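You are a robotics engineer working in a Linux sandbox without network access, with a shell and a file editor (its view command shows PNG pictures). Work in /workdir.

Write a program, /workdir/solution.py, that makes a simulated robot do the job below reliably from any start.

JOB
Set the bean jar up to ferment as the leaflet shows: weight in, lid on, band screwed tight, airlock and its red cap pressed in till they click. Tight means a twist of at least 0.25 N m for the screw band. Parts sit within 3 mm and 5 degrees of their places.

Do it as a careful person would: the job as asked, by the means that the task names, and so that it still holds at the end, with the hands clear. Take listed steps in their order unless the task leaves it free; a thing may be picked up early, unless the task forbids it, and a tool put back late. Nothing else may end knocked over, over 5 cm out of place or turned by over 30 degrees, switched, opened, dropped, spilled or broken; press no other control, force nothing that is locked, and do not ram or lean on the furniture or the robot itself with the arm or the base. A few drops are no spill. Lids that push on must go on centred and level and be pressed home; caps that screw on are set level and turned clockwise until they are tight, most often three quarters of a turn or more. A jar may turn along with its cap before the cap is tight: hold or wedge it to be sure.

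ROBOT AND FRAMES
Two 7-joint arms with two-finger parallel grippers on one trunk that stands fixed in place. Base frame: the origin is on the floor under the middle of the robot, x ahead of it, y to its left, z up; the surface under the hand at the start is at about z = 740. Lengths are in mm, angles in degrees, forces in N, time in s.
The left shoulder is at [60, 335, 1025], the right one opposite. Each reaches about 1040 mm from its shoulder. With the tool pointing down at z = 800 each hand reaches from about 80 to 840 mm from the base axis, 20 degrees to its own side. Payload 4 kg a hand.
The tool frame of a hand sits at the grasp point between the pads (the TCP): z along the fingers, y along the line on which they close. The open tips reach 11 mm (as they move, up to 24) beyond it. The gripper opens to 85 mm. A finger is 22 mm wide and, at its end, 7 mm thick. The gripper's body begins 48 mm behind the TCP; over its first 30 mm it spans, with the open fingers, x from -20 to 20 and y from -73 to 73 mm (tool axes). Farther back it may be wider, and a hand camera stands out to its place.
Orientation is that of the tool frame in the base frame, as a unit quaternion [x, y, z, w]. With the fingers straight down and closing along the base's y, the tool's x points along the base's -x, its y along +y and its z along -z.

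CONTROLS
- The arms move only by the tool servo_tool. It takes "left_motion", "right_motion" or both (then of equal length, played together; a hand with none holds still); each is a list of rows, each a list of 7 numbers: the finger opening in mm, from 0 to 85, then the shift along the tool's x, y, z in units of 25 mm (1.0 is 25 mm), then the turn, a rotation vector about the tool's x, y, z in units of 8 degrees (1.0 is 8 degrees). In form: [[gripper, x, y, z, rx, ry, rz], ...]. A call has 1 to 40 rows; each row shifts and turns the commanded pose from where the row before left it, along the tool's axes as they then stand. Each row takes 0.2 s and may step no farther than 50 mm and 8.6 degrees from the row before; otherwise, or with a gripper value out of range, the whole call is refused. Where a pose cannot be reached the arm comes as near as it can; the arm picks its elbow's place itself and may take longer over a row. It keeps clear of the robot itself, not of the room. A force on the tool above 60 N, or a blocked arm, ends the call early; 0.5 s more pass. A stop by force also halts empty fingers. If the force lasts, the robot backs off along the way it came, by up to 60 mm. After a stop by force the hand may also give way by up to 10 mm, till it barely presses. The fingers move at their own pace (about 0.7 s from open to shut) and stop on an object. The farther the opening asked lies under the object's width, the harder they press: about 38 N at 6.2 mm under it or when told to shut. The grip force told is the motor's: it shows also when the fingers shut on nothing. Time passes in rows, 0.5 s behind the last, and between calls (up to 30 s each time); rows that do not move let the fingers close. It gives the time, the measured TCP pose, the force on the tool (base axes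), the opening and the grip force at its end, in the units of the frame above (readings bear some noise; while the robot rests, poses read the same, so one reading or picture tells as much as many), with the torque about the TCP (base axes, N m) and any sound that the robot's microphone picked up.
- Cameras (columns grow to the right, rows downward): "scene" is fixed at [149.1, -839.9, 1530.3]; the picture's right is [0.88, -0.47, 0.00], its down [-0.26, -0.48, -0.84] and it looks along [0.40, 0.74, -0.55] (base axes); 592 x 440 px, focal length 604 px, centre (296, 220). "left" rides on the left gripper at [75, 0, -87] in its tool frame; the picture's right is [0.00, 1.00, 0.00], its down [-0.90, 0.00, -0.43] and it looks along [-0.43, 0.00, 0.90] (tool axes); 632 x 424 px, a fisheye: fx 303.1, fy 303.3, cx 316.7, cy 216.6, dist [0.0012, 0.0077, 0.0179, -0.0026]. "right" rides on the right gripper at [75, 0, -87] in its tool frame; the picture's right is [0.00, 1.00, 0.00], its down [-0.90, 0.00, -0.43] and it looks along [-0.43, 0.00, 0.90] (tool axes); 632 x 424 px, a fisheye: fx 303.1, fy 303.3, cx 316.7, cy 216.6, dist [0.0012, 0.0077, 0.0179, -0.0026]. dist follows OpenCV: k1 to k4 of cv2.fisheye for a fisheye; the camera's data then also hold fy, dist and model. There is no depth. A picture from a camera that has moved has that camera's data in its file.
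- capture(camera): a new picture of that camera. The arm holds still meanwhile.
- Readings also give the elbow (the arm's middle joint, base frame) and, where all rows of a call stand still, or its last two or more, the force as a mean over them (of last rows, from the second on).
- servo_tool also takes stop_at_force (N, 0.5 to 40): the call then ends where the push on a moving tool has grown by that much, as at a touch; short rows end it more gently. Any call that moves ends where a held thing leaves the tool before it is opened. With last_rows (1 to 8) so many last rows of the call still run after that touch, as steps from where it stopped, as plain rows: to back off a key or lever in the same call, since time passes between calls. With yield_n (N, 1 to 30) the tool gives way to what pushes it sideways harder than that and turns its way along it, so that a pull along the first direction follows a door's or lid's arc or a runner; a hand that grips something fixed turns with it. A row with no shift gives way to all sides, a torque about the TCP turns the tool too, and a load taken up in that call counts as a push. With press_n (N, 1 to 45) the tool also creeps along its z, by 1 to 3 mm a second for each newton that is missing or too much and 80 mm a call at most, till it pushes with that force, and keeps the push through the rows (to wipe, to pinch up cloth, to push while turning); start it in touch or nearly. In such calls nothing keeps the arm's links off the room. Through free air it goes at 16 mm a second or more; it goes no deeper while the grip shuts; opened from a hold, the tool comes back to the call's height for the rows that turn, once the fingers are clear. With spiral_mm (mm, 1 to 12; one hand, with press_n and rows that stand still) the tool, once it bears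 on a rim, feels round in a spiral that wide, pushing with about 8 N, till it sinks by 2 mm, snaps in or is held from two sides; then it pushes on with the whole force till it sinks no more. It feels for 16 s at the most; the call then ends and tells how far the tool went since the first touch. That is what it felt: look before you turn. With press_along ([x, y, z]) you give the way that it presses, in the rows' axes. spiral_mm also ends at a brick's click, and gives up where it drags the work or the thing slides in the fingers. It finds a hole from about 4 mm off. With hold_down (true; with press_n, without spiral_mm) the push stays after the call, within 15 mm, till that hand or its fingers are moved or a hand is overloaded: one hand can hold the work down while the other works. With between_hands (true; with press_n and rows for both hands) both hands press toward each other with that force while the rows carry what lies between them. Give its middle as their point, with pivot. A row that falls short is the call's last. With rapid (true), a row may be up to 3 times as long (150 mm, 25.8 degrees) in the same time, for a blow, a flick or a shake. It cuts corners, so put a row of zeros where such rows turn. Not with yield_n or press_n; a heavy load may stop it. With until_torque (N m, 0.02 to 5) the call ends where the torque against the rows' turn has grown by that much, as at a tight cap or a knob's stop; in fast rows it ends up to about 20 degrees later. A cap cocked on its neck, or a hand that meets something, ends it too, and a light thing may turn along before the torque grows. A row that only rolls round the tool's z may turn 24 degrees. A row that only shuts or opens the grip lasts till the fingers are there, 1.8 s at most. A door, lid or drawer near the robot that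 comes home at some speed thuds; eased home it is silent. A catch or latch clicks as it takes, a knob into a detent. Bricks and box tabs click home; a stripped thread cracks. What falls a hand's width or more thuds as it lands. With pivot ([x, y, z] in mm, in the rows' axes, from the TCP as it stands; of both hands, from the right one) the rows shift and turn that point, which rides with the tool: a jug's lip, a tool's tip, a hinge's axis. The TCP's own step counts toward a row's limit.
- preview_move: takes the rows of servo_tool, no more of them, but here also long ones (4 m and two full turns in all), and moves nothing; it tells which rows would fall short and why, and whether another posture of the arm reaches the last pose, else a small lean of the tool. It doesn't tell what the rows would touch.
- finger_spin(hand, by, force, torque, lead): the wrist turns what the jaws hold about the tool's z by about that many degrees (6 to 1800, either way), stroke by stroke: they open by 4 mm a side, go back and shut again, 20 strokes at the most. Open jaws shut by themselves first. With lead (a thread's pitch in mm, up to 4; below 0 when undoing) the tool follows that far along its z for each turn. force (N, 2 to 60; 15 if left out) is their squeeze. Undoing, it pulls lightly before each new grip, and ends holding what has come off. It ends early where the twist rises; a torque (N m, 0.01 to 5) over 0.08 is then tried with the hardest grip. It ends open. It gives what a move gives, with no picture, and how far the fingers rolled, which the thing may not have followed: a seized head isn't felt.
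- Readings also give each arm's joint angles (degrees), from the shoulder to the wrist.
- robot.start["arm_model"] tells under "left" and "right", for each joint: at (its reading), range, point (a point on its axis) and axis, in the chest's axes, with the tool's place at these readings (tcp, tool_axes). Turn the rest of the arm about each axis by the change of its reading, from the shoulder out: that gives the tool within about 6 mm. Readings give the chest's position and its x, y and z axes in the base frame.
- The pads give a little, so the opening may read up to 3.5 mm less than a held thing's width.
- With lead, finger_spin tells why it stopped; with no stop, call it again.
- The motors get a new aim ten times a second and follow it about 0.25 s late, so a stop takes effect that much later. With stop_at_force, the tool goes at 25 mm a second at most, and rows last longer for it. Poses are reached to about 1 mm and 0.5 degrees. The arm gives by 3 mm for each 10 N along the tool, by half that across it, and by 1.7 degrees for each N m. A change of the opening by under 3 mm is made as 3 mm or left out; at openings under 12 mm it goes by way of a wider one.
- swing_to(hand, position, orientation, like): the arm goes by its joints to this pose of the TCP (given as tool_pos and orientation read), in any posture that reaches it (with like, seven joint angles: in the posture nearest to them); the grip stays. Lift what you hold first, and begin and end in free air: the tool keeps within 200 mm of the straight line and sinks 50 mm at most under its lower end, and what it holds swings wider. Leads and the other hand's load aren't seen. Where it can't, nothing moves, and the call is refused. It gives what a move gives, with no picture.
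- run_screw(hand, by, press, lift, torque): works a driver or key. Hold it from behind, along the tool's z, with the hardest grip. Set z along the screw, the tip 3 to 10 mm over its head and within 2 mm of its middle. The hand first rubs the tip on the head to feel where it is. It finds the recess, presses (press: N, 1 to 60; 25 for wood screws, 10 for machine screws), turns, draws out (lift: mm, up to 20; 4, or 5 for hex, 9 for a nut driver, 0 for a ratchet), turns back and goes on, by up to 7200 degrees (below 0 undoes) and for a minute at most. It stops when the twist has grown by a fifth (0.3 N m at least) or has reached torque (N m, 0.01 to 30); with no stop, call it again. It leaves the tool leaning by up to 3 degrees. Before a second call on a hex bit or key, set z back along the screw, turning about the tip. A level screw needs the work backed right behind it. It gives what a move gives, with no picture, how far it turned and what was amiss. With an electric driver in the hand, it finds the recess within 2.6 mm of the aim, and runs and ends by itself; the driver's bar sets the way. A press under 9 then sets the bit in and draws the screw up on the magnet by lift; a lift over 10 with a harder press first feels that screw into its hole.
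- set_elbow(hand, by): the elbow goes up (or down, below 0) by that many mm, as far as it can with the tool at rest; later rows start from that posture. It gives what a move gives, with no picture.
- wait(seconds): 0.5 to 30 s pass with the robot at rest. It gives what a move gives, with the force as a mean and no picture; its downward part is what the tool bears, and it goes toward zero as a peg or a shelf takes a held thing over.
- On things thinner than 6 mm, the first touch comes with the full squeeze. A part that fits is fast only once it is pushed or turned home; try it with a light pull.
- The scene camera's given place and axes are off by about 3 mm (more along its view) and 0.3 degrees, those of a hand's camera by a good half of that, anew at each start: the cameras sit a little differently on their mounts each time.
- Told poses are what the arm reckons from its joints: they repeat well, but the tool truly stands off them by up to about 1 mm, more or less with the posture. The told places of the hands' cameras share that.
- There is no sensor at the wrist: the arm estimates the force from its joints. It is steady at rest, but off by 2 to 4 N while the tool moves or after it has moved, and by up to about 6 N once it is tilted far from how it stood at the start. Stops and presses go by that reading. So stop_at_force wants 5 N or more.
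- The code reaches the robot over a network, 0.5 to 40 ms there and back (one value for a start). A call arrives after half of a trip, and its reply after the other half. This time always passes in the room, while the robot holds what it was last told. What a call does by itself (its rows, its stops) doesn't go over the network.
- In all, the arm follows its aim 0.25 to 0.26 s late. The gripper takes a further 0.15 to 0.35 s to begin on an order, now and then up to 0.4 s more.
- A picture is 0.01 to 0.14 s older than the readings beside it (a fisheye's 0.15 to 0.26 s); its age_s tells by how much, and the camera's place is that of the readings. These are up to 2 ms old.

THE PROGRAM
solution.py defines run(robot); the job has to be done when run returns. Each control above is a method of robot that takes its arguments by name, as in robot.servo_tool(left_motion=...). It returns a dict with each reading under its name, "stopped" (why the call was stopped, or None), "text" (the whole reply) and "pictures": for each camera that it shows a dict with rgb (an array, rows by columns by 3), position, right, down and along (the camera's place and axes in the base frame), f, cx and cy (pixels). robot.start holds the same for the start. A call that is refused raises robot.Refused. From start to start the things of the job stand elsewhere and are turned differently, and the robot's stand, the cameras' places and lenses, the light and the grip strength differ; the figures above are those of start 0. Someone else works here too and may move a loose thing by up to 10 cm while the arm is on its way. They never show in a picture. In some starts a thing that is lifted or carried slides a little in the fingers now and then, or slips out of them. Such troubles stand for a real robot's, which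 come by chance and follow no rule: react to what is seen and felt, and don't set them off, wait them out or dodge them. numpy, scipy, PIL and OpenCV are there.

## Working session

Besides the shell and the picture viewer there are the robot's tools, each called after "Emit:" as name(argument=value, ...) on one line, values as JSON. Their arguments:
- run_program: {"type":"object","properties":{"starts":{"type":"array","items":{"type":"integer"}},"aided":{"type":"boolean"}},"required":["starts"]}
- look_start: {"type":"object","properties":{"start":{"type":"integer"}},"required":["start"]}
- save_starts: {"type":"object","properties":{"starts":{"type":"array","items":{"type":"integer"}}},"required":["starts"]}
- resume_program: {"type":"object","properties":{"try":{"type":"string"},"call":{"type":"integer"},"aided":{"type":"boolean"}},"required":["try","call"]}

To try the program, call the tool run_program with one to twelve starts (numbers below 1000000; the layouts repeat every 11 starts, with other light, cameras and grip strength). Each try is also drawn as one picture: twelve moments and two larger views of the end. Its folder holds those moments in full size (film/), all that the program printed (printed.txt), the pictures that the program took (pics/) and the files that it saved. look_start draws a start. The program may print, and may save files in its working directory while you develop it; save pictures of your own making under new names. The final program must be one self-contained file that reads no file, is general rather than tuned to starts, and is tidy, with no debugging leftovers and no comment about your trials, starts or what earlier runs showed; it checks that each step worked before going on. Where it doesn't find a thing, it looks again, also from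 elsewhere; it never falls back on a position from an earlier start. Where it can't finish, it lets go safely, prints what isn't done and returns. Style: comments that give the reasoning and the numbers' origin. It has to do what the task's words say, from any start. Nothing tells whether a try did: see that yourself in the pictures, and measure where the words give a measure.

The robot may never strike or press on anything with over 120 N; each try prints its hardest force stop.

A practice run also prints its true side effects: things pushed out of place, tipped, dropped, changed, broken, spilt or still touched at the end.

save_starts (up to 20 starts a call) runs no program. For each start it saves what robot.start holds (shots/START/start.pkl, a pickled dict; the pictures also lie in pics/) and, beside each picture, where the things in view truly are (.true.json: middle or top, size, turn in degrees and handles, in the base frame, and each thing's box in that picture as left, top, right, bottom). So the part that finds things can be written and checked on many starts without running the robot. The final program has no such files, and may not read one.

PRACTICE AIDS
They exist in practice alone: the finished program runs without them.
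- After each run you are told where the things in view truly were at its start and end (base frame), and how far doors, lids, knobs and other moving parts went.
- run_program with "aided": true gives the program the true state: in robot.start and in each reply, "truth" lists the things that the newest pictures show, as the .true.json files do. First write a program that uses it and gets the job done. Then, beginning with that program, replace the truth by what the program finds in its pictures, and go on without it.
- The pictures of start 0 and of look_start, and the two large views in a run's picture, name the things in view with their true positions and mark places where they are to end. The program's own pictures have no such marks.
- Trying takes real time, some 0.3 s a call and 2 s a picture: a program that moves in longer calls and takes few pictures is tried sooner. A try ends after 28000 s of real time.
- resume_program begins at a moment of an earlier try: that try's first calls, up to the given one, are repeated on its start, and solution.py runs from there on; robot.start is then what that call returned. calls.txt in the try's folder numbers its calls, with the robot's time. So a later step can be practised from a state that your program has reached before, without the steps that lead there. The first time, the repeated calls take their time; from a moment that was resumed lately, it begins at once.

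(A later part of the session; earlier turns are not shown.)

```bash
cd /workdir && cat src/a_base.py src/c_arm.py
```

```text
"""Sets a jar of beans up to ferment: weight, lid, screw band, airlock, red cap.

Lengths are in mm, angles in degrees, forces in N; places are in the base frame.
"""
import itertools
from collections import namedtuple
from contextlib import suppress
from operator import attrgetter

import cv2
import numpy as np
from scipy.ndimage import distance_transform_edt, gaussian_filter1d, uniform_filter1d
from scipy.spatial.distance import cdist
from scipy.spatial.transform import Rotation

TABLE = 740.0            # height of the table top
BOARD = TABLE + 8        # top of the two boards that the parts lie on
UP = np.array([0.0, 0.0, 1.0])
FLAT = np.array([1.0, 1.0, 0.0])

# A round thing's place: its middle and its axis, from its foot to its top.
Pose = namedtuple("Pose", "centre axis")


class Trouble(Exception):
    """A step did not work out; the message says how."""


class Unreachable(Trouble):
    """A thing cannot be seen or got at."""


# ---------------------------------------------------------------- geometry

def vec(*values):
    return np.array(values, float)


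def norm(v):
    return float(np.linalg.norm(v))


def unit(v):
    return v / (np.linalg.norm(v, axis=-1, keepdims=True) + 1e-12)


def angle(a, b):
    return float(np.degrees(np.arccos(np.clip(unit(a) @ unit(b), -1, 1))))


def heading(azimuth):
    return vec(np.cos(np.radians(azimuth)), np.sin(np.radians(azimuth)), 0)


def azimuth_of(v):
    return float(np.degrees(np.arctan2(v[1], v[0])))


def turn(axis, degrees):
    return Rotation.from_rotvec(unit(axis) * np.radians(degrees)).as_matrix()


def turn_onto(a, b):
    """The smallest rotation that takes direction a to direction b."""
    return turn(np.cross(a, b), angle(a, b))


def frame_of(axis):
    """A right-handed frame (in columns) whose z is the given axis."""
    x = unit(np.cross(np.eye(3)[np.argmin(np.abs(axis))], axis))
    return np.column_stack([x, np.cross(axis, x), axis])


def tool_frame(camera_side, lean=0.0, toward=0.0):
    """Fingers down with the camera (the tool's x) on the side of one azimuth,
    then leaned so that the fingers point toward another."""
    x = heading(camera_side)
    return turn(heading(toward - 90), lean) @ np.column_stack([x, np.cross(-UP, x), -UP])


def ramp(x, zero, one):
    return np.clip((x - zero) / (one - zero), 0, 1)


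# ---------------------------------------------------------------- the hand

def tip_reach(opening):
    """How far the finger tips reach past the TCP: 11 open and 24 shut, on the
    arc of the 57 mm links that carry them."""
    return -32.85 + np.sqrt(57.15 ** 2 - (opening / 2 - 5.85) ** 2)


def hand_boxes(opening):
    """The hand as boxes (low corner, high corner) in the tool frame, camera last."""
    y, z = opening / 2, tip_reach(opening)
    finger = [(11, y, y + 7.5, z - 38, z),                    # pad
              (7.5, y + 7, y + 13, z - 40, z - 6),            # its backing
              (20, y + 1, y + 30, -75, z - 38),               # knuckle
              (14, y + 20, min(73, y + 56), -90, z - 45)]     # outer link
    boxes = []
    for half, inner, outer, back, front in finger:
        boxes += [[(-half, inner, back), (half, outer, front)],
                  [(-half, -outer, back), (half, -inner, front)]]
    boxes += [[(-20, -45, -70), (20, 45, -58)],               # palm
              [(-38, -45, -170), (38, 45, -68)],              # body
              [(-57, -20, -120), (-30, 20, -80)],             # cable block
              [(-46, -46, -340), (46, 46, -150)],             # wrist
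              [(30, -46, -170), (83, 46, -133)],              # housing behind the camera
              [(35, -16, -114), (99, 16, -79)]]               # camera
    return np.array(boxes, float)


def box_points(boxes):
    """Points spread over the boxes, 12 mm apart at most."""
    grids = [np.meshgrid(*[np.linspace(a, b, int((b - a) / 12) + 2) for a, b in zip(*box)])
             for box in boxes]
    return np.vstack([np.stack(grid, -1).reshape(-1, 3) for grid in grids])


# ---------------------------------------------------------------- the things

class Shape:
    """A solid of revolution. Its outline lists (radius, height) anticlockwise from
    the foot. rests lists the tilts at which it can lie still, the usual one first.
    Above dark_from it is black."""

    def __init__(self, name, colour, outline, rests=(0,), dark_from=np.inf):
        self.name, self.colour, self.rests = name, colour, rests
        self.corners = np.array(outline, float)
        self.radius, self.height = self.corners.max(0)
        self.corners[:, 1] -= self.height / 2
        self.dark_from = dark_from - self.height / 2
        self.faces = np.roll(self.corners, -1, 0) - self.corners
        self.normals = unit(self.faces[:, ::-1] * [1, -1])
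        self.dark = self.corners[:, 1] + self.faces[:, 1] / 2 > self.dark_from
        # The section, in 0.1 mm cells, is shrunk a little: a ray that only
        # grazes the surface must count as free.
        cells = np.round((self.corners + [0, self.height / 2 + 1]) * 10).astype(np.int32)
        section = np.zeros((int(self.height * 10) + 21, int(self.radius * 10) + 11), np.uint8)
        self.section = cv2.erode(cv2.fillPoly(section, [cells], 1), np.ones((7, 7))) > 0
        rings = [(i, a) for i, (r, _) in enumerate(self.corners) if r > 0
                 for a in np.linspace(0, 2 * np.pi, max(16, int(r * 2.5)), endpoint=False)]
        self.ring, self.ring_angle = (np.array(column) for column in zip(*rings))
        walls = [(i, t) for i, face in enumerate(self.faces) if face[1] > 0.9
                 for t in np.linspace(0, 1, 2 * int(norm(face) / 2.5 + 1) + 1)[1::2]]
        self.wall, self.wall_part = (np.array(column) for column in zip(*walls))

    def resting(self, place, ground, tilt=0, azimuth=0):
        """Its pose on level ground, with its axis tilted toward an azimuth."""
        cos, sin, _ = heading(tilt)
        rise = np.max(self.corners @ [sin, -cos])
        return Pose(vec(*place[:2], ground + rise), cos * UP + sin * heading(azimuth))

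    @staticmethod
    def spin(flat, angles):
        return np.column_stack([flat[:, 0] * np.cos(angles), flat[:, 0] * np.sin(angles), flat[:, 1]])

    def inside(self, points):
        r = (np.hypot(points[..., 0], points[..., 1]) * 10).astype(int)
        h = ((points[..., 2] + self.height / 2 + 1) * 10).astype(int)
        rows, columns = self.section.shape
        return self.section[np.clip(h, 0, rows - 1), np.minimum(r, columns - 1)]

    def edges(self, eye):
        """The edges seen from eye, all in the shape's own frame: points, directions
        across the edge (away from its face), whether that face is black, and
        whether the other side has another colour."""
        # Rings, where two faces meet.
        i, a = self.ring, self.ring_angle
        points = self.spin(self.corners[i], a)
        after, before = (np.sum(self.spin(self.normals[j], a) * (eye - points), 1) > 0
                         for j in (i, i - 1))
        into_face = self.spin(np.where(after[:, None], self.faces[i], -self.faces[i - 1]), a)
        across = unit(np.cross(np.column_stack([-np.sin(a), np.cos(a), 0 * a]), eye - points))
        across *= -np.sign(np.sum(across * into_face, 1))[:, None]
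        keep = after | before
        found = [(points[keep], across[keep], self.dark[np.where(after, i, i - 1)][keep],
                  (after & before)[keep], (self.dark[i] != self.dark[i - 1])[keep])]
        # Flanks, where the line of sight grazes a wall.
        flat = self.corners[self.wall] + self.faces[self.wall] * self.wall_part[:, None]
        normal = self.normals[self.wall]
        cos = (flat[:, 0] - normal[:, 1] * (eye[2] - flat[:, 1]) / normal[:, 0]) / (norm(eye[:2]) + 1e-9)
        keep = np.abs(cos) < 1
        no = np.zeros(keep.sum(), bool)
        for side in (1, -1):
            a = np.arctan2(eye[1], eye[0]) + side * np.arccos(cos[keep])
            found.append((self.spin(flat[keep], a), self.spin(normal[keep], a),
                          self.dark[self.wall][keep], no, no))
        points, across, dark, crease, two_tone = (np.concatenate(column) for column in zip(*found))
        steps = np.arange(1, np.hypot(2 * self.radius, self.height), 1.5)[:, None]
        toward_eye = unit(eye - points)[:, None] * steps
        seen = ~self.inside(points[:, None] + toward_eye).any(1)
        behind = (points + 0.7 * across)[:, None] - toward_eye
        hit = self.inside(behind)
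        hit_dark = behind[np.arange(len(points)), hit.argmax(1), 2] > self.dark_from + 0.1
        contrast = np.where(crease, two_tone, ~hit.any(1) | (hit_dark != dark))
        return points[seen], across[seen], dark[seen], contrast[seen]

    def cloud(self, pose):
        """Points on the surface, 4 mm apart, for keeping the hand clear of it."""
        flat = np.vstack([corner + face * t for corner, face in zip(self.corners, self.faces)
                          for t in np.arange(0, 1, 4 / norm(face))])
        angles = np.linspace(0, 2 * np.pi, int(self.radius * 1.5), endpoint=False)
        points = self.spin(np.repeat(flat, len(angles), 0), np.tile(angles, len(flat)))
        return pose.centre + points @ frame_of(pose.axis).T


# Outlines as measured on the parts. Overturned, the weight and the lid lean on their
# rim and their knob, at the slope of the line that joins the two.
WEIGHT = Shape("weight", "blue", [(0, 0), (20.5, 0), (22, 1.5), (22, 8), (20, 10), (7, 10),
                                  (7, 24), (5, 26), (0, 26)], rests=(0, 90, 133, 180))
LID = Shape("lid", "pale", [(4.5, 6), (18, 6), (18, 0), (20, 0), (23, 6), (26, 6), (26, 9), (10, 9),
                            (10, 23), (5.5, 23)], rests=(0, 139, 180), dark_from=9)
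GROMMET = Shape("grommet", "dark", [(5.5, 0), (10, 0), (10, 14), (5.5, 14)])
BAND = Shape("screw band", "gold", [(28, 0), (30.5, 0), (31, 17), (30, 18), (21.7, 18), (21.7, 16),
                                    (28, 16)], rests=(0, 90, 180))
AIRLOCK = Shape("airlock", "pale", [(0, 0), (4.5, 0), (4.5, 17.5), (8, 17.5), (8, 30.5), (15.6, 38.5),
                                    (15.6, 93), (13.6, 93), (13.6, 40), (0, 40)], rests=(90,))
CAP = Shape("red cap", "red", [(16.2, 0), (19, 0), (19, 14), (18, 15), (0, 15), (0, 13), (16.2, 13)],
            rests=(0, 90, 180))
JAR = Shape("jar", "glass", [(0, 0), (29, 0), (31, 3), (31, 104), (26, 116), (26, 135), (23.5, 135),
                             (23.5, 100), (0, 100)])
PEG = Shape("peg", "dark", [(0, 0), (11, 0), (11, 20), (0, 20)])


# ---------------------------------------------------------------- the arms

UPPER_ARM, FOREARM, WRIST_TO_TCP = 420.8, 314.4, 309.0
REACH = UPPER_ARM + FOREARM - 14            # shoulder to wrist, short of a stretched elbow


def lean_of(rotation):
    return angle(rotation[:, 2], -UP)


def is_level(rotation):
    return lean_of(rotation) > 60


class Chain:
    """An arm's kinematics, from the robot's own model of it."""

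    def __init__(self, model, chest, chest_axes):
        self.at, self.range = np.array(model["at"], float), np.array(model["range"], float)
        self.points = chest + np.array(model["point"], float) @ chest_axes
        self.axes = unit(np.array(model["axis"], float) @ chest_axes)
        self.tcp = chest + np.array(model["tcp"], float) @ chest_axes
        self.tool = Rotation.from_matrix((np.array(model["tool_axes"], float) @ chest_axes).T).as_matrix()
        self.shoulder = self.points[1]
        self.roll_sign = np.sign(self.axes[6] @ self.tool[:, 2])

    def forward(self, joints):
        """The tool's pose, and a point and the axis of each joint."""
        turns = Rotation.from_rotvec(self.axes * np.radians(joints - self.at)[:, None]).as_matrix()
        rotation, origin, points, axes = np.eye(3), np.zeros(3), np.empty((7, 3)), np.empty((7, 3))
        for i in range(7):
            points[i], axes[i] = rotation @ self.points[i] + origin, rotation @ self.axes[i]
            rotation = rotation @ turns[i]
            origin = points[i] - rotation @ self.points[i]
        return rotation @ self.tcp + origin, rotation @ self.tool, points, axes

    def stretch(self, position, rotation):
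        return norm(position - WRIST_TO_TCP * rotation[:, 2] - self.shoulder)

    def elbow(self, position, rotation):
        """The elbow's place when it is 15 degrees off its highest, well clear of the table."""
        line = position - WRIST_TO_TCP * rotation[:, 2] - self.shoulder
        along = (UPPER_ARM ** 2 - FOREARM ** 2 + norm(line) ** 2) / (2 * norm(line))
        line = unit(line)
        out = turn(line, -15 * np.sign(self.shoulder[1])) @ unit(UP - line * line[2])
        return self.shoulder + along * line + np.sqrt(max(UPPER_ARM ** 2 - along ** 2, 0)) * out

    def posture(self, position, rotation):
        """Joint angles for the pose with that elbow, or None. Of the two ways to bend
        the wrist, a level hand takes the one that leaves the last joint more room."""
        if not 255 < self.stretch(position, rotation) < REACH + 4:
            return None
        elbow, joints = self.elbow(position, rotation), vec(0, 40, -15, 100, 0, 30, 0)
        for _ in range(80):
            at, facing, points, axes = self.forward(joints)
            side = unit(np.cross(points[5] - points[1], points[3] - points[1]))
            error = np.r_[position - at, 300 * Rotation.from_matrix(rotation @ facing.T).as_rotvec(),
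                          side @ (elbow - points[3])]
            if np.abs(error).max() < 0.5:
                ways = [(way + 180) % 360 - 180
                        for way in (joints, joints * [1, 1, 1, 1, 1, -1, 1] + [0, 0, 0, 0, 180, 0, 180])]
                joints = min(ways, key=lambda way: abs(way[6 if is_level(rotation) else 4]))
                return joints if abs(joints[5]) < self.range[5, 1] - 3 else None
            jacobian = np.vstack([np.cross(axes, at - points).T, 300 * axes.T,
                                  np.cross(axes, points[3] - points) @ side * (np.arange(7) < 3)])
            change = np.degrees(jacobian.T @ np.linalg.solve(jacobian @ jacobian.T + 100 * np.eye(7), error))
            joints = joints + change * min(1, 25 / np.abs(change).max())
        return None

    def at_ease(self, position, rotation):
        """Whether the pose leaves the elbow and the last joint room to move either way,
        with the wrist still bent as it is with the fingers down."""
        if not 300 < self.stretch(position, rotation) < REACH:
            return False
        joints = self.posture(position, rotation)
        return joints is not None and joints[5] > 15 and abs(joints[6]) < self.range[6, 1] - 13


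class Arm:
    """One arm with its hand and camera. position, rotation and opening are what it was
    last told; rows add to these, not to the measured pose."""

    def __init__(self, robot, readings, side):
        self.robot, self.readings, self.side = robot, readings, side
        self.chain = Chain(robot.start["arm_model"][side], np.array(readings["chest position"], float),
                           np.array(readings["chest axes"], float))
        self.outward = float(np.sign(self.chain.shoulder[1]))
        self.rest = vec(440, 280 * self.outward, 1020), tool_frame(0)       # out of the other arm's way
        self.position, self.rotation, _ = self.measured()
        self.opening = 85.0
        self.level = False                  # whether the wrist is bent for a level hand
        self.mount = self.cast = self.other = None
        self.load = None                    # (shape, its pose in the tool frame) of what is held
        self.lost = None                    # (shape, where it was) of what last slipped out
        self.clicked = False

    def reading(self, name):
        return np.array(self.readings[f"{self.side}_{name}"], float)

    def measured(self):
        return (self.reading("tool_pos"), Rotation.from_quat(self.reading("orientation")).as_matrix(),
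                float(self.reading("gripper_width")))

    def call(self, control, **arguments):
        try:
            reply = getattr(self.robot, control)(**arguments)
        except self.robot.Refused as refusal:
            self.take_over()
            raise Trouble(f"the robot refused a move of the {self.side} arm: {refusal}") from None
        self.readings.update(reply)
        self.clicked |= any(word in str(reply.get("heard")) for word in ("snap", "click"))
        stopped = str(reply["stopped"])
        slipped = "left the tool" in stopped and f"{self.other.side} hand" not in stopped
        if self.load and (slipped or self.measured()[2] < 3):
            self.lost, self.load = (self.load[0], self.holding().centre), None
            self.take_over()
            raise Trouble(f"the {self.lost[0].name} slipped out of the fingers")
        return reply

    def take_over(self):
        """After a call that ended on its own, the arm is told to be where it is."""
        self.position, self.rotation, _ = self.measured()

    def view(self, reply):
        return View(reply["pictures"][self.side], [self.measured(), self.other.measured()], self.mount, self.cast)

    def look(self):
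        # A picture is up to 0.26 s old, so the arm has to have been at rest that long.
        self.call("wait", seconds=0.5)
        return self.view(self.call("capture", camera=self.side))

    def within_reach(self, position, rotation):
        """The position, drawn level toward the shoulder as far as it has to be."""
        while self.chain.stretch(position, rotation) > REACH:
            inward = (self.chain.shoulder - position + WRIST_TO_TCP * rotation[:, 2]) * FLAT
            if norm(inward) < 10:
                break
            position = position + 3 * unit(inward)
        return position

    def roll_to(self, position, rotation):
        """How far to roll about the tool's z on the way to this pose: the way round
        that keeps the last joint within its range."""
        leaned = turn_onto(self.rotation[:, 2], rotation[:, 2]) @ self.rotation
        roll = azimuth_of(leaned.T @ rotation[:, 0])
        goal = self.chain.posture(position, rotation) if abs(roll) > 20 else None
        if goal is None:
            return roll
        now = self.reading("joint angles")
        last = (goal[6] + (0 if goal[5] * now[5] > 0 else 180) + 180) % 360 - 180
        wanted = self.chain.roll_sign * (last - now[6])
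        return min((roll, roll - 360, roll + 360), key=lambda way: abs(way - wanted))

    def course(self, corners, rotation, step=40.0):
        """Poses a row apart through the corners, with the turn spread over the level
        part of the way. A row may turn 8.6 degrees."""
        lean_axis = np.cross(self.rotation[:, 2], rotation[:, 2])
        lean, roll = angle(self.rotation[:, 2], rotation[:, 2]), self.roll_to(corners[-1], rotation)
        corners = [self.position, *corners]
        legs = np.diff(corners, axis=0)
        shares = np.linalg.norm(legs * FLAT, axis=1) + 1e-3 * np.linalg.norm(legs, axis=1) + 1e-9
        shares /= shares.sum()
        poses, done = [], 0.0
        for corner, leg, share in zip(corners, legs, shares):
            rows = int(max(norm(leg) / step, share * np.hypot(lean, roll) / 7.5) + 0.999) or 1
            for part in np.arange(1, rows + 1) / rows:
                t = done + share * part
                facing = turn(lean_axis, lean * t) @ self.rotation @ turn(UP, roll * t)
                poses.append((corner + leg * part, facing))
            done += share
        return poses

    def follow(self, poses, touch=None, pressing=False):
        """Runs through the poses. With touch (N) it ends at a contact and tells whether it did."""
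        for first in range(0, len(poses), 40):
            rows = []
            for position, rotation in poses[first:first + 40]:
                shift = (position - self.position) @ self.rotation / 25
                twist = Rotation.from_matrix(self.rotation.T @ rotation).as_rotvec(degrees=True) / 8
                rows.append([float(value) for value in (self.opening, *shift, *twist)])
                self.position, self.rotation = position, rotation
            arguments = {f"{self.side}_motion": rows, **({"stop_at_force": touch} if touch else {})}
            stopped = self.call("servo_tool", **arguments)["stopped"]
            if stopped:
                self.take_over()
                if touch and "force" in stopped:
                    return True
                raise Trouble(f"the {self.side} arm was stopped: {stopped}")
        # At 3 mm for 10 N, a push just short of a touch leaves the tool that far behind.
        position, rotation, _ = self.measured()
        off = norm(position - self.position) > 6 or angle(rotation[:, 2], self.rotation[:, 2]) > 4
        if off and not pressing:
            self.take_over()
            if not touch:
                raise Trouble(f"the {self.side} arm did not get where it was sent")
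        return off

    def move(self, position, rotation=None, step=40.0, **options):
        return self.follow(self.course([position], self.rotation if rotation is None else rotation, step), **options)

    def shift(self, by, step=20.0, **options):
        return self.move(self.position + by, step=step, **options)

    def fingers(self, opening):
        """Opens or shuts the hand and gives the width that it came to."""
        self.opening = float(min(opening, 85))
        if opening > 0:
            self.load = None
        self.follow([(self.position, self.rotation)], pressing=True)
        return self.measured()[2]

    def swing(self, position, rotation):
        """To the pose by the joints. Between fingers down and fingers level, rows would
        let the elbow sink onto the table."""
        joints = self.chain.posture(position, rotation)
        if joints is None:
            raise Trouble(f"the {self.side} arm has no posture for its next step")
        reply = self.call("swing_to", hand=self.side, position=position.tolist(), like=joints.tolist(),
                          orientation=Rotation.from_matrix(rotation).as_quat().tolist())
        self.take_over()
        if reply["stopped"] or norm(self.position - position) > 8:
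            raise Trouble(f"the {self.side} arm was stopped in a swing: {reply['stopped']}")
        self.level = is_level(rotation)

    def mind_elbow(self):
        """Rows let the elbow wander round the line from shoulder to wrist; this brings it back up."""
        sag = self.chain.elbow(self.position, self.rotation)[2] - self.reading("elbow")[2]
        if sag > 40:
            self.call("set_elbow", hand=self.side, by=float(sag))

    def holding(self):
        """The pose of what is held, in the base frame."""
        position, rotation, _ = self.measured()
        return Pose(position + rotation @ self.load[1].centre, rotation @ self.load[1].axis)

    def hold(self, shape, pose):
        """Notes what is held. The pads centre it between them and square it to their faces."""
        position, rotation, _ = self.measured()
        between = vec(1, 0, 1)
        self.load = shape, Pose((pose.centre - position) @ rotation * between, unit(pose.axis @ rotation * between))

    def holds(self, shape):
        return self.load is not None and self.load[0] is shape

    def spans(self, width):
        """Whether the shut fingers have that width between them. It may read 3.5 mm less."""
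        return -4 < self.measured()[2] - width < 3

    def boxes(self):
        """The hand and what it holds."""
        boxes = hand_boxes(self.measured()[2])
        if self.load:
            points = self.load[0].cloud(self.load[1])
            boxes = np.vstack([boxes, [[points.min(0), points.max(0)]]])
        return boxes

    def cloud(self):
        position, rotation, opening = self.measured()
        return position + box_points(hand_boxes(opening)) @ rotation.T

    def bearing(self, place):
        return azimuth_of(place - self.chain.shoulder)


def clearance(boxes, position, rotation, points):
    """How near the boxes of a hand at this pose come to any of the points (60 at most)."""
    local = (points - position) @ rotation
    local = local[((local > boxes[:, 0].min(0) - 60) & (local < boxes[:, 1].max(0) + 60)).all(1)]
    if not len(local):
        return 60.0
    outside = np.maximum(boxes[:, :1] - local, local - boxes[:, 1:])
    gaps = np.linalg.norm(np.maximum(outside, 0), axis=2) + np.minimum(outside.max(2), 0)
    return float(min(gaps.min(), 60.0))


def lowest(boxes, position, rotation):
    """The height of the lowest corner of the boxes."""
    return position[2] + (boxes * rotation[2]).min(1).sum(1).min()
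```

```bash
cd /workdir && cat src/b_see.py; cat dev/ed.py; cat mk.sh; cat dev/hook.py dev/prov.py
```

```text
# ---------------------------------------------------------------- pictures

class View:
    """A hand camera's picture. hands holds (position, rotation, opening) of each
    hand at that moment, the camera's own first. mount is the camera's place in the
    tool frame and cast its colour cast, each None until it has been measured."""

    def __init__(self, picture, hands, mount, cast):
        self.picture, self.hands = picture, hands
        self.axes = np.array([picture[key] for key in ("right", "down", "along")], float)
        self.eye = np.array(picture["position"], float) if mount is None else hands[0][0] + hands[0][1] @ mount
        self.rgb = cv2.GaussianBlur(picture["rgb"].astype(np.float32), (0, 0), 0.6)
        self.cast = self.table_colour() if cast is None else cast
        self.colours = self.classify()

    def project(self, points):
        x, y, z = np.moveaxis((points - self.eye) @ self.axes.T, -1, 0)
        r = np.hypot(x, y) + 1e-9
        t = np.minimum(np.arctan2(r, z), 1.4)
        p = self.picture
        scale = t * np.polyval([*p["dist"][::-1], 1], t * t) / r
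        return np.stack([p["cx"] + p["f"] * scale * x, p["cy"] + p["fy"] * scale * y], -1)

    def read(self, image, points):
        """The image's values at a two-dimensional array of points."""
        return cv2.remap(image, self.project(points).astype(np.float32), None, cv2.INTER_LINEAR)

    def sees(self, points, margin=1.5):
        """Which points lie in the picture and not behind a hand."""
        pixels = self.project(points)
        rows, columns = self.rgb.shape[:2]
        # The lens leaves the corners black from 63 degrees off its axis on.
        seen = ((pixels > 4) & (pixels < [columns - 5, rows - 5])).all(-1)
        seen &= unit(points - self.eye) @ self.axes[2] > 0.5
        for i, (position, rotation, opening) in enumerate(self.hands):
            eye = (self.eye - position) @ rotation
            slope = 1 / ((points[seen] - self.eye) @ rotation + 1e-9)
            free = np.ones(len(slope), bool)
            for low, high in hand_boxes(opening)[:None if i else -1]:
                a, b = (low - margin - eye) * slope, (high + margin - eye) * slope
                enter, leave = np.minimum(a, b).max(1), np.maximum(a, b).min(1)
                free &= (enter > np.minimum(leave, 1)) | (leave < 0)
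            seen[seen] = free
        return seen

    def table_colour(self):
        """The logarithm of the table's median colour, which gives the camera's cast."""
        x, y = np.mgrid[300:800:15, -400:400:15]
        points = np.stack([x, y, np.full(x.shape, TABLE)], -1)
        return np.log(np.median(self.read(self.rgb, points)[self.sees(points)], 0) + 4)

    def classify(self):
        """How much each pixel looks like each material, from 0 to 1. The bounds lie
        between the materials' measured colours, all taken relative to the table:
        (red, blue) is (-0.25, 0) for a board, (-0.18, 0.15) for white and grey,
        (0, -0.35) for the band, (-0.3, -0.3) for the beans' cut ends, and the glass
        takes about 0.1 off the red of whatever lies behind it."""
        log = np.log(self.rgb + 4) - self.cast.astype(np.float32)
        red, blue, light = log[..., 0] - log[..., 1], log[..., 2] - log[..., 1], log.mean(-1)
        # Where the band mirrors a lamp it is as white as the picture gets.
        glare = ramp(self.rgb[..., 0] / np.percentile(self.rgb[..., 0], 99.95), 0.8, 0.92) * ramp(light, 0.3, 0.5)
        colours = {
            "dark": ramp(light, -0.6, -1.0),
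            "blue": ramp(blue - red, 0.5, 0.75),
            "red": ramp(red, 0.3, 0.55),
            "bean": ramp(red, -0.15, -0.25) * ramp(blue, -0.1, -0.22),
            "glass": ramp(red, 0.03, -0.17),
            "board": ramp(red, -0.14, -0.2) * ramp(np.abs(blue), 0.11, 0.07) * ramp(light, -0.1, 0.1),
            "pale": (ramp(blue, 0.05, 0.11) * ramp(red, -0.06, -0.12) * ramp(blue - red, 0.6, 0.45)
                     * ramp(light, -0.4, 0.1)),
            "gold": np.maximum(ramp(blue, -0.12, -0.25) * ramp(red, -0.25, -0.15), glare) * ramp(red, 0.5, 0.3),
        }
        return {name: image.astype(np.float32) for name, image in colours.items()}


# ---------------------------------------------------------------- fitting a shape

STEP = 0.5                                  # pixels between samples across an edge
OFFSETS = np.arange(-48, 49) * STEP


def edge_strength(view, points, across):
    """Along a line across each edge point: how strong an edge lies at each offset
    (0 to 1), the gradient itself, the lines, and the size of a pixel there."""
    pixel = np.linalg.norm(points - view.eye, axis=1) / view.picture["f"]
    lines = points[:, None] + (across * pixel[:, None])[:, None] * OFFSETS[:, None]
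    rgb = view.read(view.rgb, lines)
    gradient = np.linalg.norm(gaussian_filter1d(rgb, 1.4, axis=1, order=1), axis=2) / STEP
    relative = gradient / (rgb.mean(2) + 25)
    return relative / (relative + 0.06), gradient, lines, pixel


def peak_offsets(score, gradient, width):
    """For each line the best edge within width pixels: its offset and score."""
    peak = np.zeros(score.shape, bool)
    peak[:, 1:-1] = (gradient[:, 1:-1] > gradient[:, :-2]) & (gradient[:, 1:-1] >= gradient[:, 2:])
    score = score * peak * (np.abs(OFFSETS) <= width)
    best = np.clip((score * np.exp(-(OFFSETS / width) ** 2)).argmax(1), 1, len(OFFSETS) - 2)
    rows = np.arange(len(best))
    a, b, c = (gradient[rows, best + k] for k in (-1, 0, 1))
    vertex = np.clip(0.5 * (a - c) / np.minimum(a - 2 * b + c, -1e-6), -1, 1)
    return OFFSETS[best] + STEP * vertex, score[rows, best]


Evidence = namedtuple("Evidence", "score step gradient motion contrast view pixel")


def evidence(shape, pose, views):
    """What the views show across the edges that the shape would have at this pose.
    motion tells by how many pixels each edge moves for a shift (3 numbers, mm)
    and a tilt (2 numbers, radians, toward the x and y of the shape's frame)."""
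    frame = frame_of(pose.axis)
    found = []
    for number, view in enumerate(views):
        points, across, dark, contrast = shape.edges((view.eye - pose.centre) @ frame)
        arms, across = points @ frame.T, across @ frame.T
        seen = view.sees(pose.centre + arms)
        if seen.sum() < 10:
            continue
        arms, across, dark, contrast = arms[seen], across[seen], dark[seen], contrast[seen]
        score, gradient, lines, pixel = edge_strength(view, pose.centre + arms, across)
        # A true edge has the part's colour just inside it and, where it is
        # an outline, not just outside.
        own = np.where(dark[:, None], view.read(view.colours["dark"], lines),
                       view.read(view.colours[shape.colour], lines))
        near, wide = uniform_filter1d(own, 5, axis=1), uniform_filter1d(own, 12, axis=1)
        score = score * (0.2 + 0.8 * np.roll(near, 5, 1))
        score *= np.where(contrast[:, None], 1 - 0.8 * np.roll(near, -5, 1), 0.4)
        step = (np.roll(wide, 6, 1) - np.roll(wide, -6, 1)) * contrast[:, None]
        step[:, :6] = step[:, -6:] = 0
        twist = np.cross(arms, across)
        motion = np.column_stack([across, twist @ frame[:, 1], -twist @ frame[:, 0]]) / pixel[:, None]
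        found.append((score, step, gradient, motion, contrast, np.full(len(score), number),
                      view.project(pose.centre + arms)))
    return Evidence(*(np.concatenate(column) for column in zip(*found))) if found else None


def moved(pose, change):
    return Pose(pose.centre + change[:3], unit(pose.axis + frame_of(pose.axis)[:, :2] @ change[3:]))


Fit = namedtuple("Fit", "centre axis support merit", defaults=[-np.inf])
support_of, merit_of = attrgetter("support"), attrgetter("merit")


def fit(shape, guess, views, shift, tilt, axes=np.eye(3)):
    """The pose near guess at which the shape's edges match the views. shift (mm) and
    tilt (degrees) are how far off the guess may be along each of the axes (columns).
    support is the share of the outline that is found, in the worst of the views. merit
    ranks fits from different guesses; it counts inner edges too, which tell which way is up."""
    spread = (axes * np.square(shift)) @ axes.T
    sway = (axes * np.square(np.radians(tilt))) @ axes.T
    random = np.random.default_rng(0)
    pose, covariance = Pose(guess.centre, guess.axis), None

    def belief(pose):
        """The guess as covariance and mean of a change to this pose."""
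        sideways = frame_of(pose.axis)[:, :2]
        matrix = np.zeros((5, 5))
        matrix[:3, :3], matrix[3:, 3:] = spread, sideways.T @ sway @ sideways
        return matrix, np.r_[guess.centre - pose.centre, guess.axis @ sideways]

    # Coarse to fine: try many poses against blurred edges and close in on the best,
    # since the nearest edge is often a shadow's or the background's.
    for blur in (3, 2.5, 2, 1.5, 1, 0.7):
        seen = evidence(shape, pose, views)
        if seen is None:
            return Fit(*pose, 0.0)
        prior, mean = belief(pose)
        if covariance is None:
            covariance = prior
        table = gaussian_filter1d(seen.score, blur / STEP, axis=1) * np.sqrt(blur) + 0.5 * seen.step
        table[:, [0, -1]] = 0
        changes = random.multivariate_normal(np.zeros(5), covariance, 1500)
        cells = np.clip(np.rint((changes @ seen.motion.T - OFFSETS[0]) / STEP), 0, len(OFFSETS) - 1)
        total = table[np.arange(len(table)), cells.astype(int)].sum(1) / max(seen.contrast.sum(), 20)
        total -= 0.004 * np.sum((changes - mean) @ np.linalg.inv(prior) * (changes - mean), 1)
        best = changes[np.argsort(total)[-30:]]
        before = frame_of(pose.axis)[:, :2]
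        pose = moved(pose, best.mean(0))
        carry = np.eye(5)
        carry[3:, 3:] = frame_of(pose.axis)[:, :2].T @ before
        covariance = carry @ (1.5 * np.cov(best.T) + 0.1 * covariance) @ carry.T
    # Then least squares on the edges' exact places. Neighbouring points err alike,
    # so eight of them count as one measurement of half a pixel.
    for width in (3, 2.5, 2, 2):
        seen = evidence(shape, pose, views)
        if seen is None:
            return Fit(*pose, 0.0)
        offset, score = peak_offsets(seen.score, seen.gradient, width)
        prior, mean = belief(pose)
        stiffness, change = np.linalg.inv(prior), np.zeros(5)
        for _ in range(4):
            weight = score / (1 + ((offset - seen.motion @ change) / 0.7) ** 2) / (8 * 0.5 ** 2)
            weighted = seen.motion.T * weight
            change = np.linalg.solve(weighted @ seen.motion + stiffness, weighted @ offset + stiffness @ mean)
        pose = moved(pose, change)
    # An edge is found if it lies within 1.2 pixels or 0.6 mm, which the outlines are good to.
    near = np.maximum(1.2, 0.6 * np.linalg.norm(seen.motion[:, :3], axis=1))
    match = (np.abs(offset - seen.motion @ change) < near) & (score > 0.15)
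    shares = [match[seen.contrast & (seen.view == k)].sum() / max(20, np.sum(seen.contrast & (seen.view == k)))
              for k in range(len(views))]
    # Edges within 2.5 pixels of each other are one in the picture. An inner edge may well not
    # show, so missing it costs less. A fit that has turned far from its guess is suspect.
    found = np.column_stack([seen.pixel, 1000 * seen.view])[match]
    merit = (np.sum(1 / np.sum(cdist(found, found) < 2.5, 1)) - np.sum(np.where(seen.contrast, 1, 0.45)[~match])
             - 0.03 * angle(pose.axis, guess.axis) ** 2)
    return Fit(*pose, float(min(shares)), merit)


# Straight edges of a finger pad that its own camera sees, each from one end to the
# other as (x, distance out from the pad's face, distance back from the tip), and
# the direction from its dark to its bright side: the rubber's tip and far side,
# then both long sides and the rear end of the grey strip behind the rubber.
PAD_EDGES = [((-6, 0, 0.3), (6, 0, 0.3), (0, 0, 1)),
             ((-10.65, 0, 6), (-10.65, 0, 28), (-1, 0, 0)),
             ((11, 1.65, 6), (11, 1.65, 32), (0, 1, 0)),
             ((11, 6.8, 13), (11, 6.8, 32), (0, -1, 0)),
             ((11, 2.8, 37.5), (11, 5.3, 37.5), (0, 0, 1))]


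def measure_mount(view):
    """The camera's true place in the tool frame, told from where the open fingers
    show; None if they are not made out. The told place may be 4 mm off."""
    position, rotation, opening = view.hands[0]
    lines = [(np.linspace(a, b, int(norm(vec(*a) - b) / 1.5) + 3), vec(*a) - b, bright)
             for a, b, bright in PAD_EDGES]
    points, across = [], []
    for side in (1, -1):
        for line, along, bright in lines:
            at = position + ((line * [1, 1, -1] + [0, opening / 2, tip_reach(opening)]) * [1, side, 1]) @ rotation.T
            normal = unit(np.cross(rotation @ (along * [1, side, -1]), view.eye - at))
            points.append(at)
            across.append(normal * np.sign(normal @ rotation @ (vec(*bright) * [1, side, 1]))[:, None])
    points, across = np.vstack(points), np.vstack(across)
    shift = np.zeros(3)
    for first in (True, False, False):
        score, gradient, samples, pixel = edge_strength(view, points + shift, across)
        score *= np.gradient(view.read(view.rgb, samples).sum(2), axis=1) > 0
        motion = across / pixel[:, None]
        if first:
            changes = np.mgrid[-7:7.1:0.5, -7:7.1:0.5, -7:7.1:0.5].reshape(3, -1).T
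            cells = np.clip(np.rint((changes @ motion.T - OFFSETS[0]) / STEP), 0, len(OFFSETS) - 1)
            shift = changes[score[np.arange(len(score)), cells.astype(np.int16)].sum(1).argmax()]
            continue
        offset, score = peak_offsets(score, gradient, 2.5)
        weighted = motion.T * score / (1 + (offset / 0.7) ** 2)
        shift = shift + np.linalg.solve(weighted @ motion + 0.1 * np.eye(3), weighted @ offset)
    made_out = np.mean((np.abs(offset) < 1) & (score > 0.2)) > 0.6
    return (view.eye - shift - position) @ rotation if made_out else None


# ---------------------------------------------------------------- finding things

CELL = 2.5                                  # mm a cell in a plan of the table
PAD = 24                                    # cells from a pattern's middle to its edge
WHOLE_TABLE = (vec(210, -650), vec(1000, 650))
KERNEL_X, KERNEL_Y = np.mgrid[-PAD:PAD + 1, -PAD:PAD + 1] * CELL


def ring(inner, outer):
    r = np.hypot(KERNEL_X, KERNEL_Y)
    return (r >= inner) & (r <= outer)


def lying_airlock(azimuth):
    """The pattern of an airlock whose cup points to this azimuth."""
    x, y, _ = heading(azimuth)
    along, aside = KERNEL_X * x + KERNEL_Y * y, np.abs(KERNEL_Y * x - KERNEL_X * y)
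    outside = aside - np.interp(along, [-47, -30, -16, -8, 47], [4, 6, 8, 16, 16])
    body = (np.abs(along) < 43) & (outside < -2)
    border = (np.abs(along) < 58) & (outside < 14) & ((np.abs(along) > 51) | (outside > 4))
    return [("pale", 16, body & (along > -8), 0.75), ("pale", 16, body & (along <= -8), 0.35),
            ("pale", 16, border, -1.2), ("dark", 16, body, -1)]


def convex(mask):
    """The mask with each of its patches filled out to its convex hull."""
    filled = np.zeros(mask.shape, np.uint8)
    for contour in cv2.findContours(mask.astype(np.uint8), cv2.RETR_EXTERNAL, cv2.CHAIN_APPROX_SIMPLE)[0]:
        cv2.fillConvexPoly(filled, cv2.convexHull(contour), 1)
    return filled > 0


def tumbled_patterns(shape):
    """Patterns for the unusual ways in which a part can lie: its colour within its outline,
    but not from 12 mm outside it on, which is as far as a slanting view smears it."""
    for tilt in shape.rests[1:]:
        for azimuth in range(0, 360, 30) if tilt < 180 else [0]:
            points = shape.cloud(shape.resting(UP, 0, tilt, azimuth))
            body = np.zeros(KERNEL_X.shape, np.uint8)
            body[tuple(np.rint(points[:, :2].T / CELL).astype(int) + PAD)] = 1
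            body = cv2.morphologyEx(body, cv2.MORPH_CLOSE, np.ones((2, 2)))
            outside, height = distance_transform_edt(~convex(body)) * CELL, round(points[:, 2].mean())
            yield tilt, azimuth, [(shape.colour, height, distance_transform_edt(body) > 1.5, 1),
                                  (shape.colour, height, (outside > 12) & (outside < 20), -1)]


# How each thing looks from above at a tilt and azimuth of its axis: terms of
# (colour, height over the boards, area, weight) that add up to about 1 on a match.
PATTERNS = {
    WEIGHT: [(0, 0, [("blue", 8, ring(0, 18), 1), ("blue", 8, ring(32, 42), -1)])],
    LID: [(0, 0, [("pale", 9, ring(15, 23), 0.85), ("dark", 14, ring(0, 10), 0.35), ("pale", 9, ring(33, 43), -1)])],
    BAND: [(0, 0, [("gold", 14, ring(22, 29), 1.1), ("gold", 14, ring(10, 16), -0.6), ("gold", 14, ring(40, 48), -1)])],
    CAP: [(0, 0, [("red", 10, ring(0, 15), 1), ("red", 10, ring(27, 37), -1), ("gold", 10, ring(27, 37), -1)])],
    AIRLOCK: [(90, azimuth, lying_airlock(azimuth)) for azimuth in range(0, 360, 12)],
    JAR: [(0, 0, [("bean", 93, ring(0, 25), 1.2), ("bean", 93, ring(32, 42), -1.2)])],
    PEG: [(0, 0, [("dark", 20, ring(0, 4), 0.8), ("board", 20, ring(7, 10), 0.2), ("board", 0, ring(25, 35), 0.2),
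                  ("pale", 0, ring(7, 25), -0.5), ("dark", 20, ring(8, 13), -0.8)])],
}


def around(place, reach):
    return place[:2] - reach, place[:2] + reach


class Plan:
    """What some views show of an area of the table, laid out as seen from above.
    jar is where the jar stands, if it is in the way rather than looked for."""

    def __init__(self, views, area=WHOLE_TABLE, jar=None):
        self.views, self.jar, self.layers = views, jar, {}
        low, high = area[0] - PAD * CELL, area[1] + PAD * CELL
        x, y = np.mgrid[low[0]:high[0]:CELL, low[1]:high[1]:CELL]
        self.ground = np.stack([x, y, np.full(x.shape, BOARD)], -1)
        self.paper = {}
        for view in views:
            # The leaflet shows every part again. It is where half of a 90 mm square
            # is white; the lid, the largest white part, fills a quarter of one.
            white, seen = (cv2.blur(layer, (36, 36)) for layer in self.lay_out(view, "pale", 0))
            self.paper[view] = white > 0.45 * seen + 0.05

    def lay_out(self, view, colour, height):
        """A colour's share at each cell of a level plane, and whether the cell is seen."""
        grid = self.ground + height * UP
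        coarse = grid[::2, ::2]
        seen = view.sees(coarse, 4)
        if self.jar is not None:
            for z in np.arange(TABLE + 20, min(TABLE + 240, view.eye[2]), 20):
                passing = view.eye + (coarse - view.eye) * (view.eye[2] - z) / (view.eye[2] - BOARD - height)
                seen &= np.linalg.norm((passing - self.jar)[..., :2], axis=-1) > (34 if z < TABLE + 150 else 21)
        seen = seen.repeat(2, 0).repeat(2, 1)[:len(grid), :grid.shape[1]].astype(np.float32)
        return view.read(view.colours[colour], grid) * seen, seen

    def layer(self, view, colour, height):
        if (view, colour, height) not in self.layers:
            self.layers[view, colour, height] = self.lay_out(view, colour, height)
        return self.layers[view, colour, height]

    def matches(self, shape, raised=0, any_way=False):
        """For each way that the thing may lie, raised by so much over the boards: roughly
        where it would be and how well it matches there, over all views. Best first."""
        allowed = np.zeros(self.ground.shape[:2], bool)
        allowed[PAD:-PAD, PAD:-PAD] = True
        off_paper = {view: 1 - cv2.dilate(paper.astype(np.float32), np.ones((7, 7)))
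                     for view, paper in self.paper.items()}
        found = []
        for tilt, azimuth, terms in [*PATTERNS[shape], *(tumbled_patterns(shape) if any_way else [])]:
            total, count = 0, 0.15
            for view in self.views:
                score, trust = 0, None
                for colour, height, mask, weight in terms:
                    kernel = (mask / mask.sum()).astype(np.float32)
                    layers = self.layer(view, colour, height + raised)
                    share, seen = (cv2.filter2D(layer, -1, kernel) for layer in layers)
                    score = score + weight * share / (seen + 0.02)
                    if trust is None:
                        trust = ramp(seen, 0.4, 0.9) * off_paper[view]
                total, count = total + score * trust, count + trust
            score = 1.15 * total / count * allowed
            cell = np.unravel_index(score.argmax(), score.shape)
            pose = shape.resting(self.ground[cell], TABLE if shape is JAR else BOARD + raised, tilt, azimuth)
            found.append(Fit(*pose, float(score[cell])))
        return sorted(found, key=support_of, reverse=True)

    def find(self, shape, raised=0, any_way=False):
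        return self.matches(shape, raised, any_way)[0]

    def boards(self):
        """Points on the boards. They are convex, which fills in what parts and shadows hide."""
        share, seen = np.sum([self.layer(view, "board", 0) for view in self.views], 0)
        mask = cv2.morphologyEx((share > 0.5 * seen + 0.1).astype(np.uint8), cv2.MORPH_OPEN, np.ones((5, 5)))
        return self.ground[::2, ::2][convex(mask)[::2, ::2]]

    def leaflet(self):
        """Points on the leaflet, which leans back from its foot by 0.73 mm a mm up to 265 mm."""
        paper = convex(np.any(list(self.paper.values()), 0))
        columns = [(paper[:, j].argmax(), j) for j in range(0, paper.shape[1], 4) if paper[:, j].any()]
        foot = np.array([self.ground[cell] - [8, 0, 8] for cell in columns]).reshape(-1, 3)
        # White nearer than the boards' middle is the robot's own arm.
        return np.vstack([foot[foot[:, 0] > 700] + [0.73 * rise, 0, rise] for rise in range(0, 270, 10)])
def sub(f, old, new):
    f='/workdir/src/'+{'a':'a_base.py','b':'b_see.py','c':'c_arm.py','d':'d_job.py'}[f]
    s=open(f).read(); assert s.count(old)==1, (f,old,s.count(old)); open(f,'w').write(s.replace(old,new))
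def between(f, start, end, new):
    f='/workdir/src/'+{'a':'a_base.py','b':'b_see.py','c':'c_arm.py','d':'d_job.py'}[f]
    s=open(f).read(); assert s.count(start)==1,(start,s.count(start)); i=s.index(start); j=s.index(end,i+1); open(f,'w').write(s[:i]+new+s[j:])
#!/bin/bash
cd /workdir; cat src/a_base.py src/b_see.py src/c_arm.py src/d_job.py "$@" > solution.py; python3 -c "import solution"; rm -rf __pycache__


# ======== development hook (not part of the final program)
import pickle as _pk, traceback as _tb, sys as _sys, time as _time
np.set_printoptions(linewidth=250, formatter={'float_kind': lambda x: '%.1f' % x})
_NM = {WEIGHT: 'pickle weight', LID: 'vented lid', BAND: 'screw band', CAP: 'airlock cap', AIRLOCK: 'airlock', JAR: 'bean jar', GROMMET: 'vented lid'}
_S = dict(n=0, truth={}, t=0, calls=0, fits=[])
_logf = []
_print0 = print
def print(*a):
    if not _logf: _logf.append(open('log.txt', 'w', buffering=1))
    t = ' '.join(map(str, a))
    if t.startswith('Trouble:'): return
    _logf[0].write(t + '\n')
    if any(w in t for w in ('TROUBLE', 'CRASH', 'END t', 'GAVE', 'DONE', 'Not done', 'Done')): _print0(t[-900:] if 'CRASH' in t else t[:150])
def _who(k=2, n=2):
    f = _sys._getframe(k); out = []
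    while f and len(out) < n:
        nm = f.f_code.co_name
        if not nm.startswith(('_', '<')) and nm not in ('call', 'follow', 'move', 'shift', 'steer'): out.append(nm)
        f = f.f_back
    return '<'.join(out)
_call0 = Arm.call
def _call(self, control, **a):
    try: r = _call0(self, control, **a)
    except Trouble:
        _S['calls'] += 1; r = self.readings; _S['t'] = r['time']
        print('%6.1f #%d FAILED CALL %s %s %s pos %s w %s | %s | %s' % (_S['t'], _S['calls'], self.side[0], control, _who(n=3), self.reading('tool_pos'), self.measured()[2], (r.get('stopped') or '')[:60], r.get('heard'))); raise
    _S['t'] = r.get('time', _S['t']); _S['calls'] += 1
    tr = r.get('truth')
    if tr and control == 'capture':
        for t in (tr.get('things', tr) if isinstance(tr, dict) else tr): _S['truth'][t['name']] = dict(t, when=_S['n'])
    if (r.get('stopped') and not (a.get('stop_at_force') and 'as was asked' in r['stopped'] and _who(n=1) in ('put_on', 'set_jar_down', 'put_down', 'click_in'))) or r.get('heard') or control in ('finger_spin', 'set_elbow'):
        print('%6.1f #%d %s %s %s pos %s F %s w %s J %s | %s | %s %s' % (_S['t'], _S['calls'], self.side[0], control, _who(), self.reading('tool_pos'), self.reading('contact_force'), self.measured()[2], self.reading('joint angles').round().astype(int).tolist(), (r.get('stopped') or '').replace('the force on the tool changed by as much as was asked', 'TOUCH')[:60], r.get('heard') or '', r.get('fingers rolled') or ''))
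    return r
Arm.call = _call
_look0 = Arm.look
def _look(self):
    v = _look0(self); v.n = _S['n']
    v.truth = {k: t for k, t in _S['truth'].items() if t['when'] == v.n}
    pic = dict(v.picture); pic['rgb'] = cv2.imencode('.png', pic['rgb'])[1]
    _pk.dump(dict(pic=pic, hands=v.hands, mount=self.mount, cast=self.cast, truth=v.truth, who=_who(), side=self.side, load=self.load and (self.load[0].name, tuple(self.load[1]))), open('v%03d.pkl' % v.n, 'wb'))
    _S['n'] += 1
    return v
Arm.look = _look
def _err(shape, f, views):
    t = None
    for v in views: t = getattr(v, 'truth', {}).get(_NM.get(shape), t)
    if not t: return ''
    return 'err %s' % (f.centre - np.array(t['centre'], float)) + (' tt %s' % t['tilt'] if t.get('tilt') not in (0, 90) else '')
_fit0 = fit
def fit(shape, guess, views, shift, tilt, axes=np.eye(3)):
    f = _fit0(shape, guess, views, shift, tilt, axes)
    print('%6.1f   fit%d %-7s %s v%s s %.2f m %.0f c %s d %s tilt %.1f %s' % (_S['t'], len(_S['fits']), shape.name[-7:], _who(), [getattr(v, 'n', -1) for v in views], f.support, f.merit, f.centre, f.centre - guess.centre, angle(f.axis, UP), _err(shape, f, views)))
    _S['fits'].append(dict(shape=[k for k, s in globals().items() if s is shape][0], guess=(guess.centre, guess.axis), views=[getattr(v, 'n', -1) for v in views], eyes=[v.eye for v in views], shift=shift, tilt=tilt, axes=axes, fit=tuple(f), who=_who()))
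    return f
_find0 = Plan.find
def _find(self, shape, *a, **k):
    f = _find0(self, shape, *a, **k)
    if f.support > 0.6 or 'look_closely' not in _who(n=2): print('%6.1f   find %-7s %s s %.2f c %s %s' % (_S['t'], shape.name[-7:], _who(n=2), f.support, f.centre, _err(shape, f, self.views)))
    return f
Plan.find = _find
_plan0 = Job.plan_grasp
def _plan(self, arm, shape, pose, *a):
    t = _time.process_time(); r = _plan0(self, arm, shape, pose, *a)
    print('%6.1f   grasp %s pos %s cam az %.0f lean %.0f askew %.0f width %.0f (%.1f s)' % (_S['t'], shape.name, r[0], azimuth_of(r[1][:, 0]), angle(r[1][:, 2], -UP), angle(pose.axis @ r[1], GRIPS[shape].axis), r[2], _time.process_time() - t))
    return r
Job.plan_grasp = _plan
_shift0 = Arm.shift
def _shift(self, by, *a, **k):
    if _who(n=1) == 'put_on':
        aim = _sys._getframe(1).f_locals['aim'] - _sys._getframe(1).f_locals['nudge']
        before = foot_of(self.load[0], self.holding()) - aim * FLAT
        r = _shift0(self, by, *a, **k)
        if k.get('touch'): print('%6.1f   DESCENT %s foot %s -> %s' % (_S['t'], self.load[0].name, before, foot_of(self.load[0], self.holding()) - aim * FLAT))
        return r
    r = _shift0(self, by, *a, **k)
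    if _who(n=1) == 'press': print('       press', self.reading('tool_pos'), self.reading('contact_force'))
    return r
Arm.shift = _shift
def _init(self, *a):
    Exception.__init__(self, *a); print('%6.1f #%d TROUBLE %s: %s' % (_S['t'], _S['calls'], _who(), a[0]))
Trouble.__init__ = _init
_run0 = run
def run(robot):
    try: _run0(robot)
    except Trouble: pass
    except Exception: print('CRASH', _tb.format_exc()[-1200:])
    finally:
        _pk.dump(_S['fits'], open('fits.pkl', 'wb')); print('END t %.0f calls %d pics %d' % (_S['t'], _S['calls'], _S['n']))


# ======== development: lets go of parts on purpose to exercise the recovery (not part of the final program)
_P = dict(plan=None)
_follow0 = Arm.follow
def _follow(self, poses, touch=None, pressing=False):
    if _P['plan'] is None:
        rng = np.random.default_rng(int(abs(self.robot.start['pictures']['left']['rgb'].astype(np.int64).sum())) % 100000)
        _P['rng'] = rng
        parts = [WEIGHT, LID, BAND, AIRLOCK, CAP]
        _P['plan'] = {parts[i]: str(rng.choice(['mid', 'mid', 'end', 'over'])) for i in rng.choice(5, 2, replace=False)}
        print('DONE plan', {s.name: v for s, v in _P['plan'].items()})
    mode = self.load and _P['plan'].get(self.load[0])
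    who = _who(n=3)
    if mode and ((mode in ('mid', 'end') and who.startswith('travel<hover')) or (mode == 'over' and who.startswith('put_on'))):
        del _P['plan'][self.load[0]]
        k = len(poses) if mode != 'mid' else max(1, int(len(poses) * _P['rng'].uniform(0.3, 0.9)))
        _follow0(self, poses[:k], pressing=True)
        print('DONE provoke', self.load[0].name, mode, 'at', foot_of(self.load[0], self.holding()))
        self.robot.servo_tool(**{self.side + '_motion': [[min(85, self.measured()[2] + (20 if self.load[0] is not BAND else 12)), 0, 0, 0, 0, 0, 0]] * 3})
        if mode == 'over':
            lift = (25 * UP) @ self.rotation / 25
            self.robot.servo_tool(**{self.side + '_motion': [[min(85, self.measured()[2] + 20), *map(float, lift), 0, 0, 0]] * (2 if self.load[0] is not AIRLOCK else 4)})
        self.call('servo_tool', **{self.side + '_motion': [[0, 0, 0, 0, 0, 0, 0]]})
    return _follow0(self, poses, touch, pressing)
Arm.follow = _follow
```

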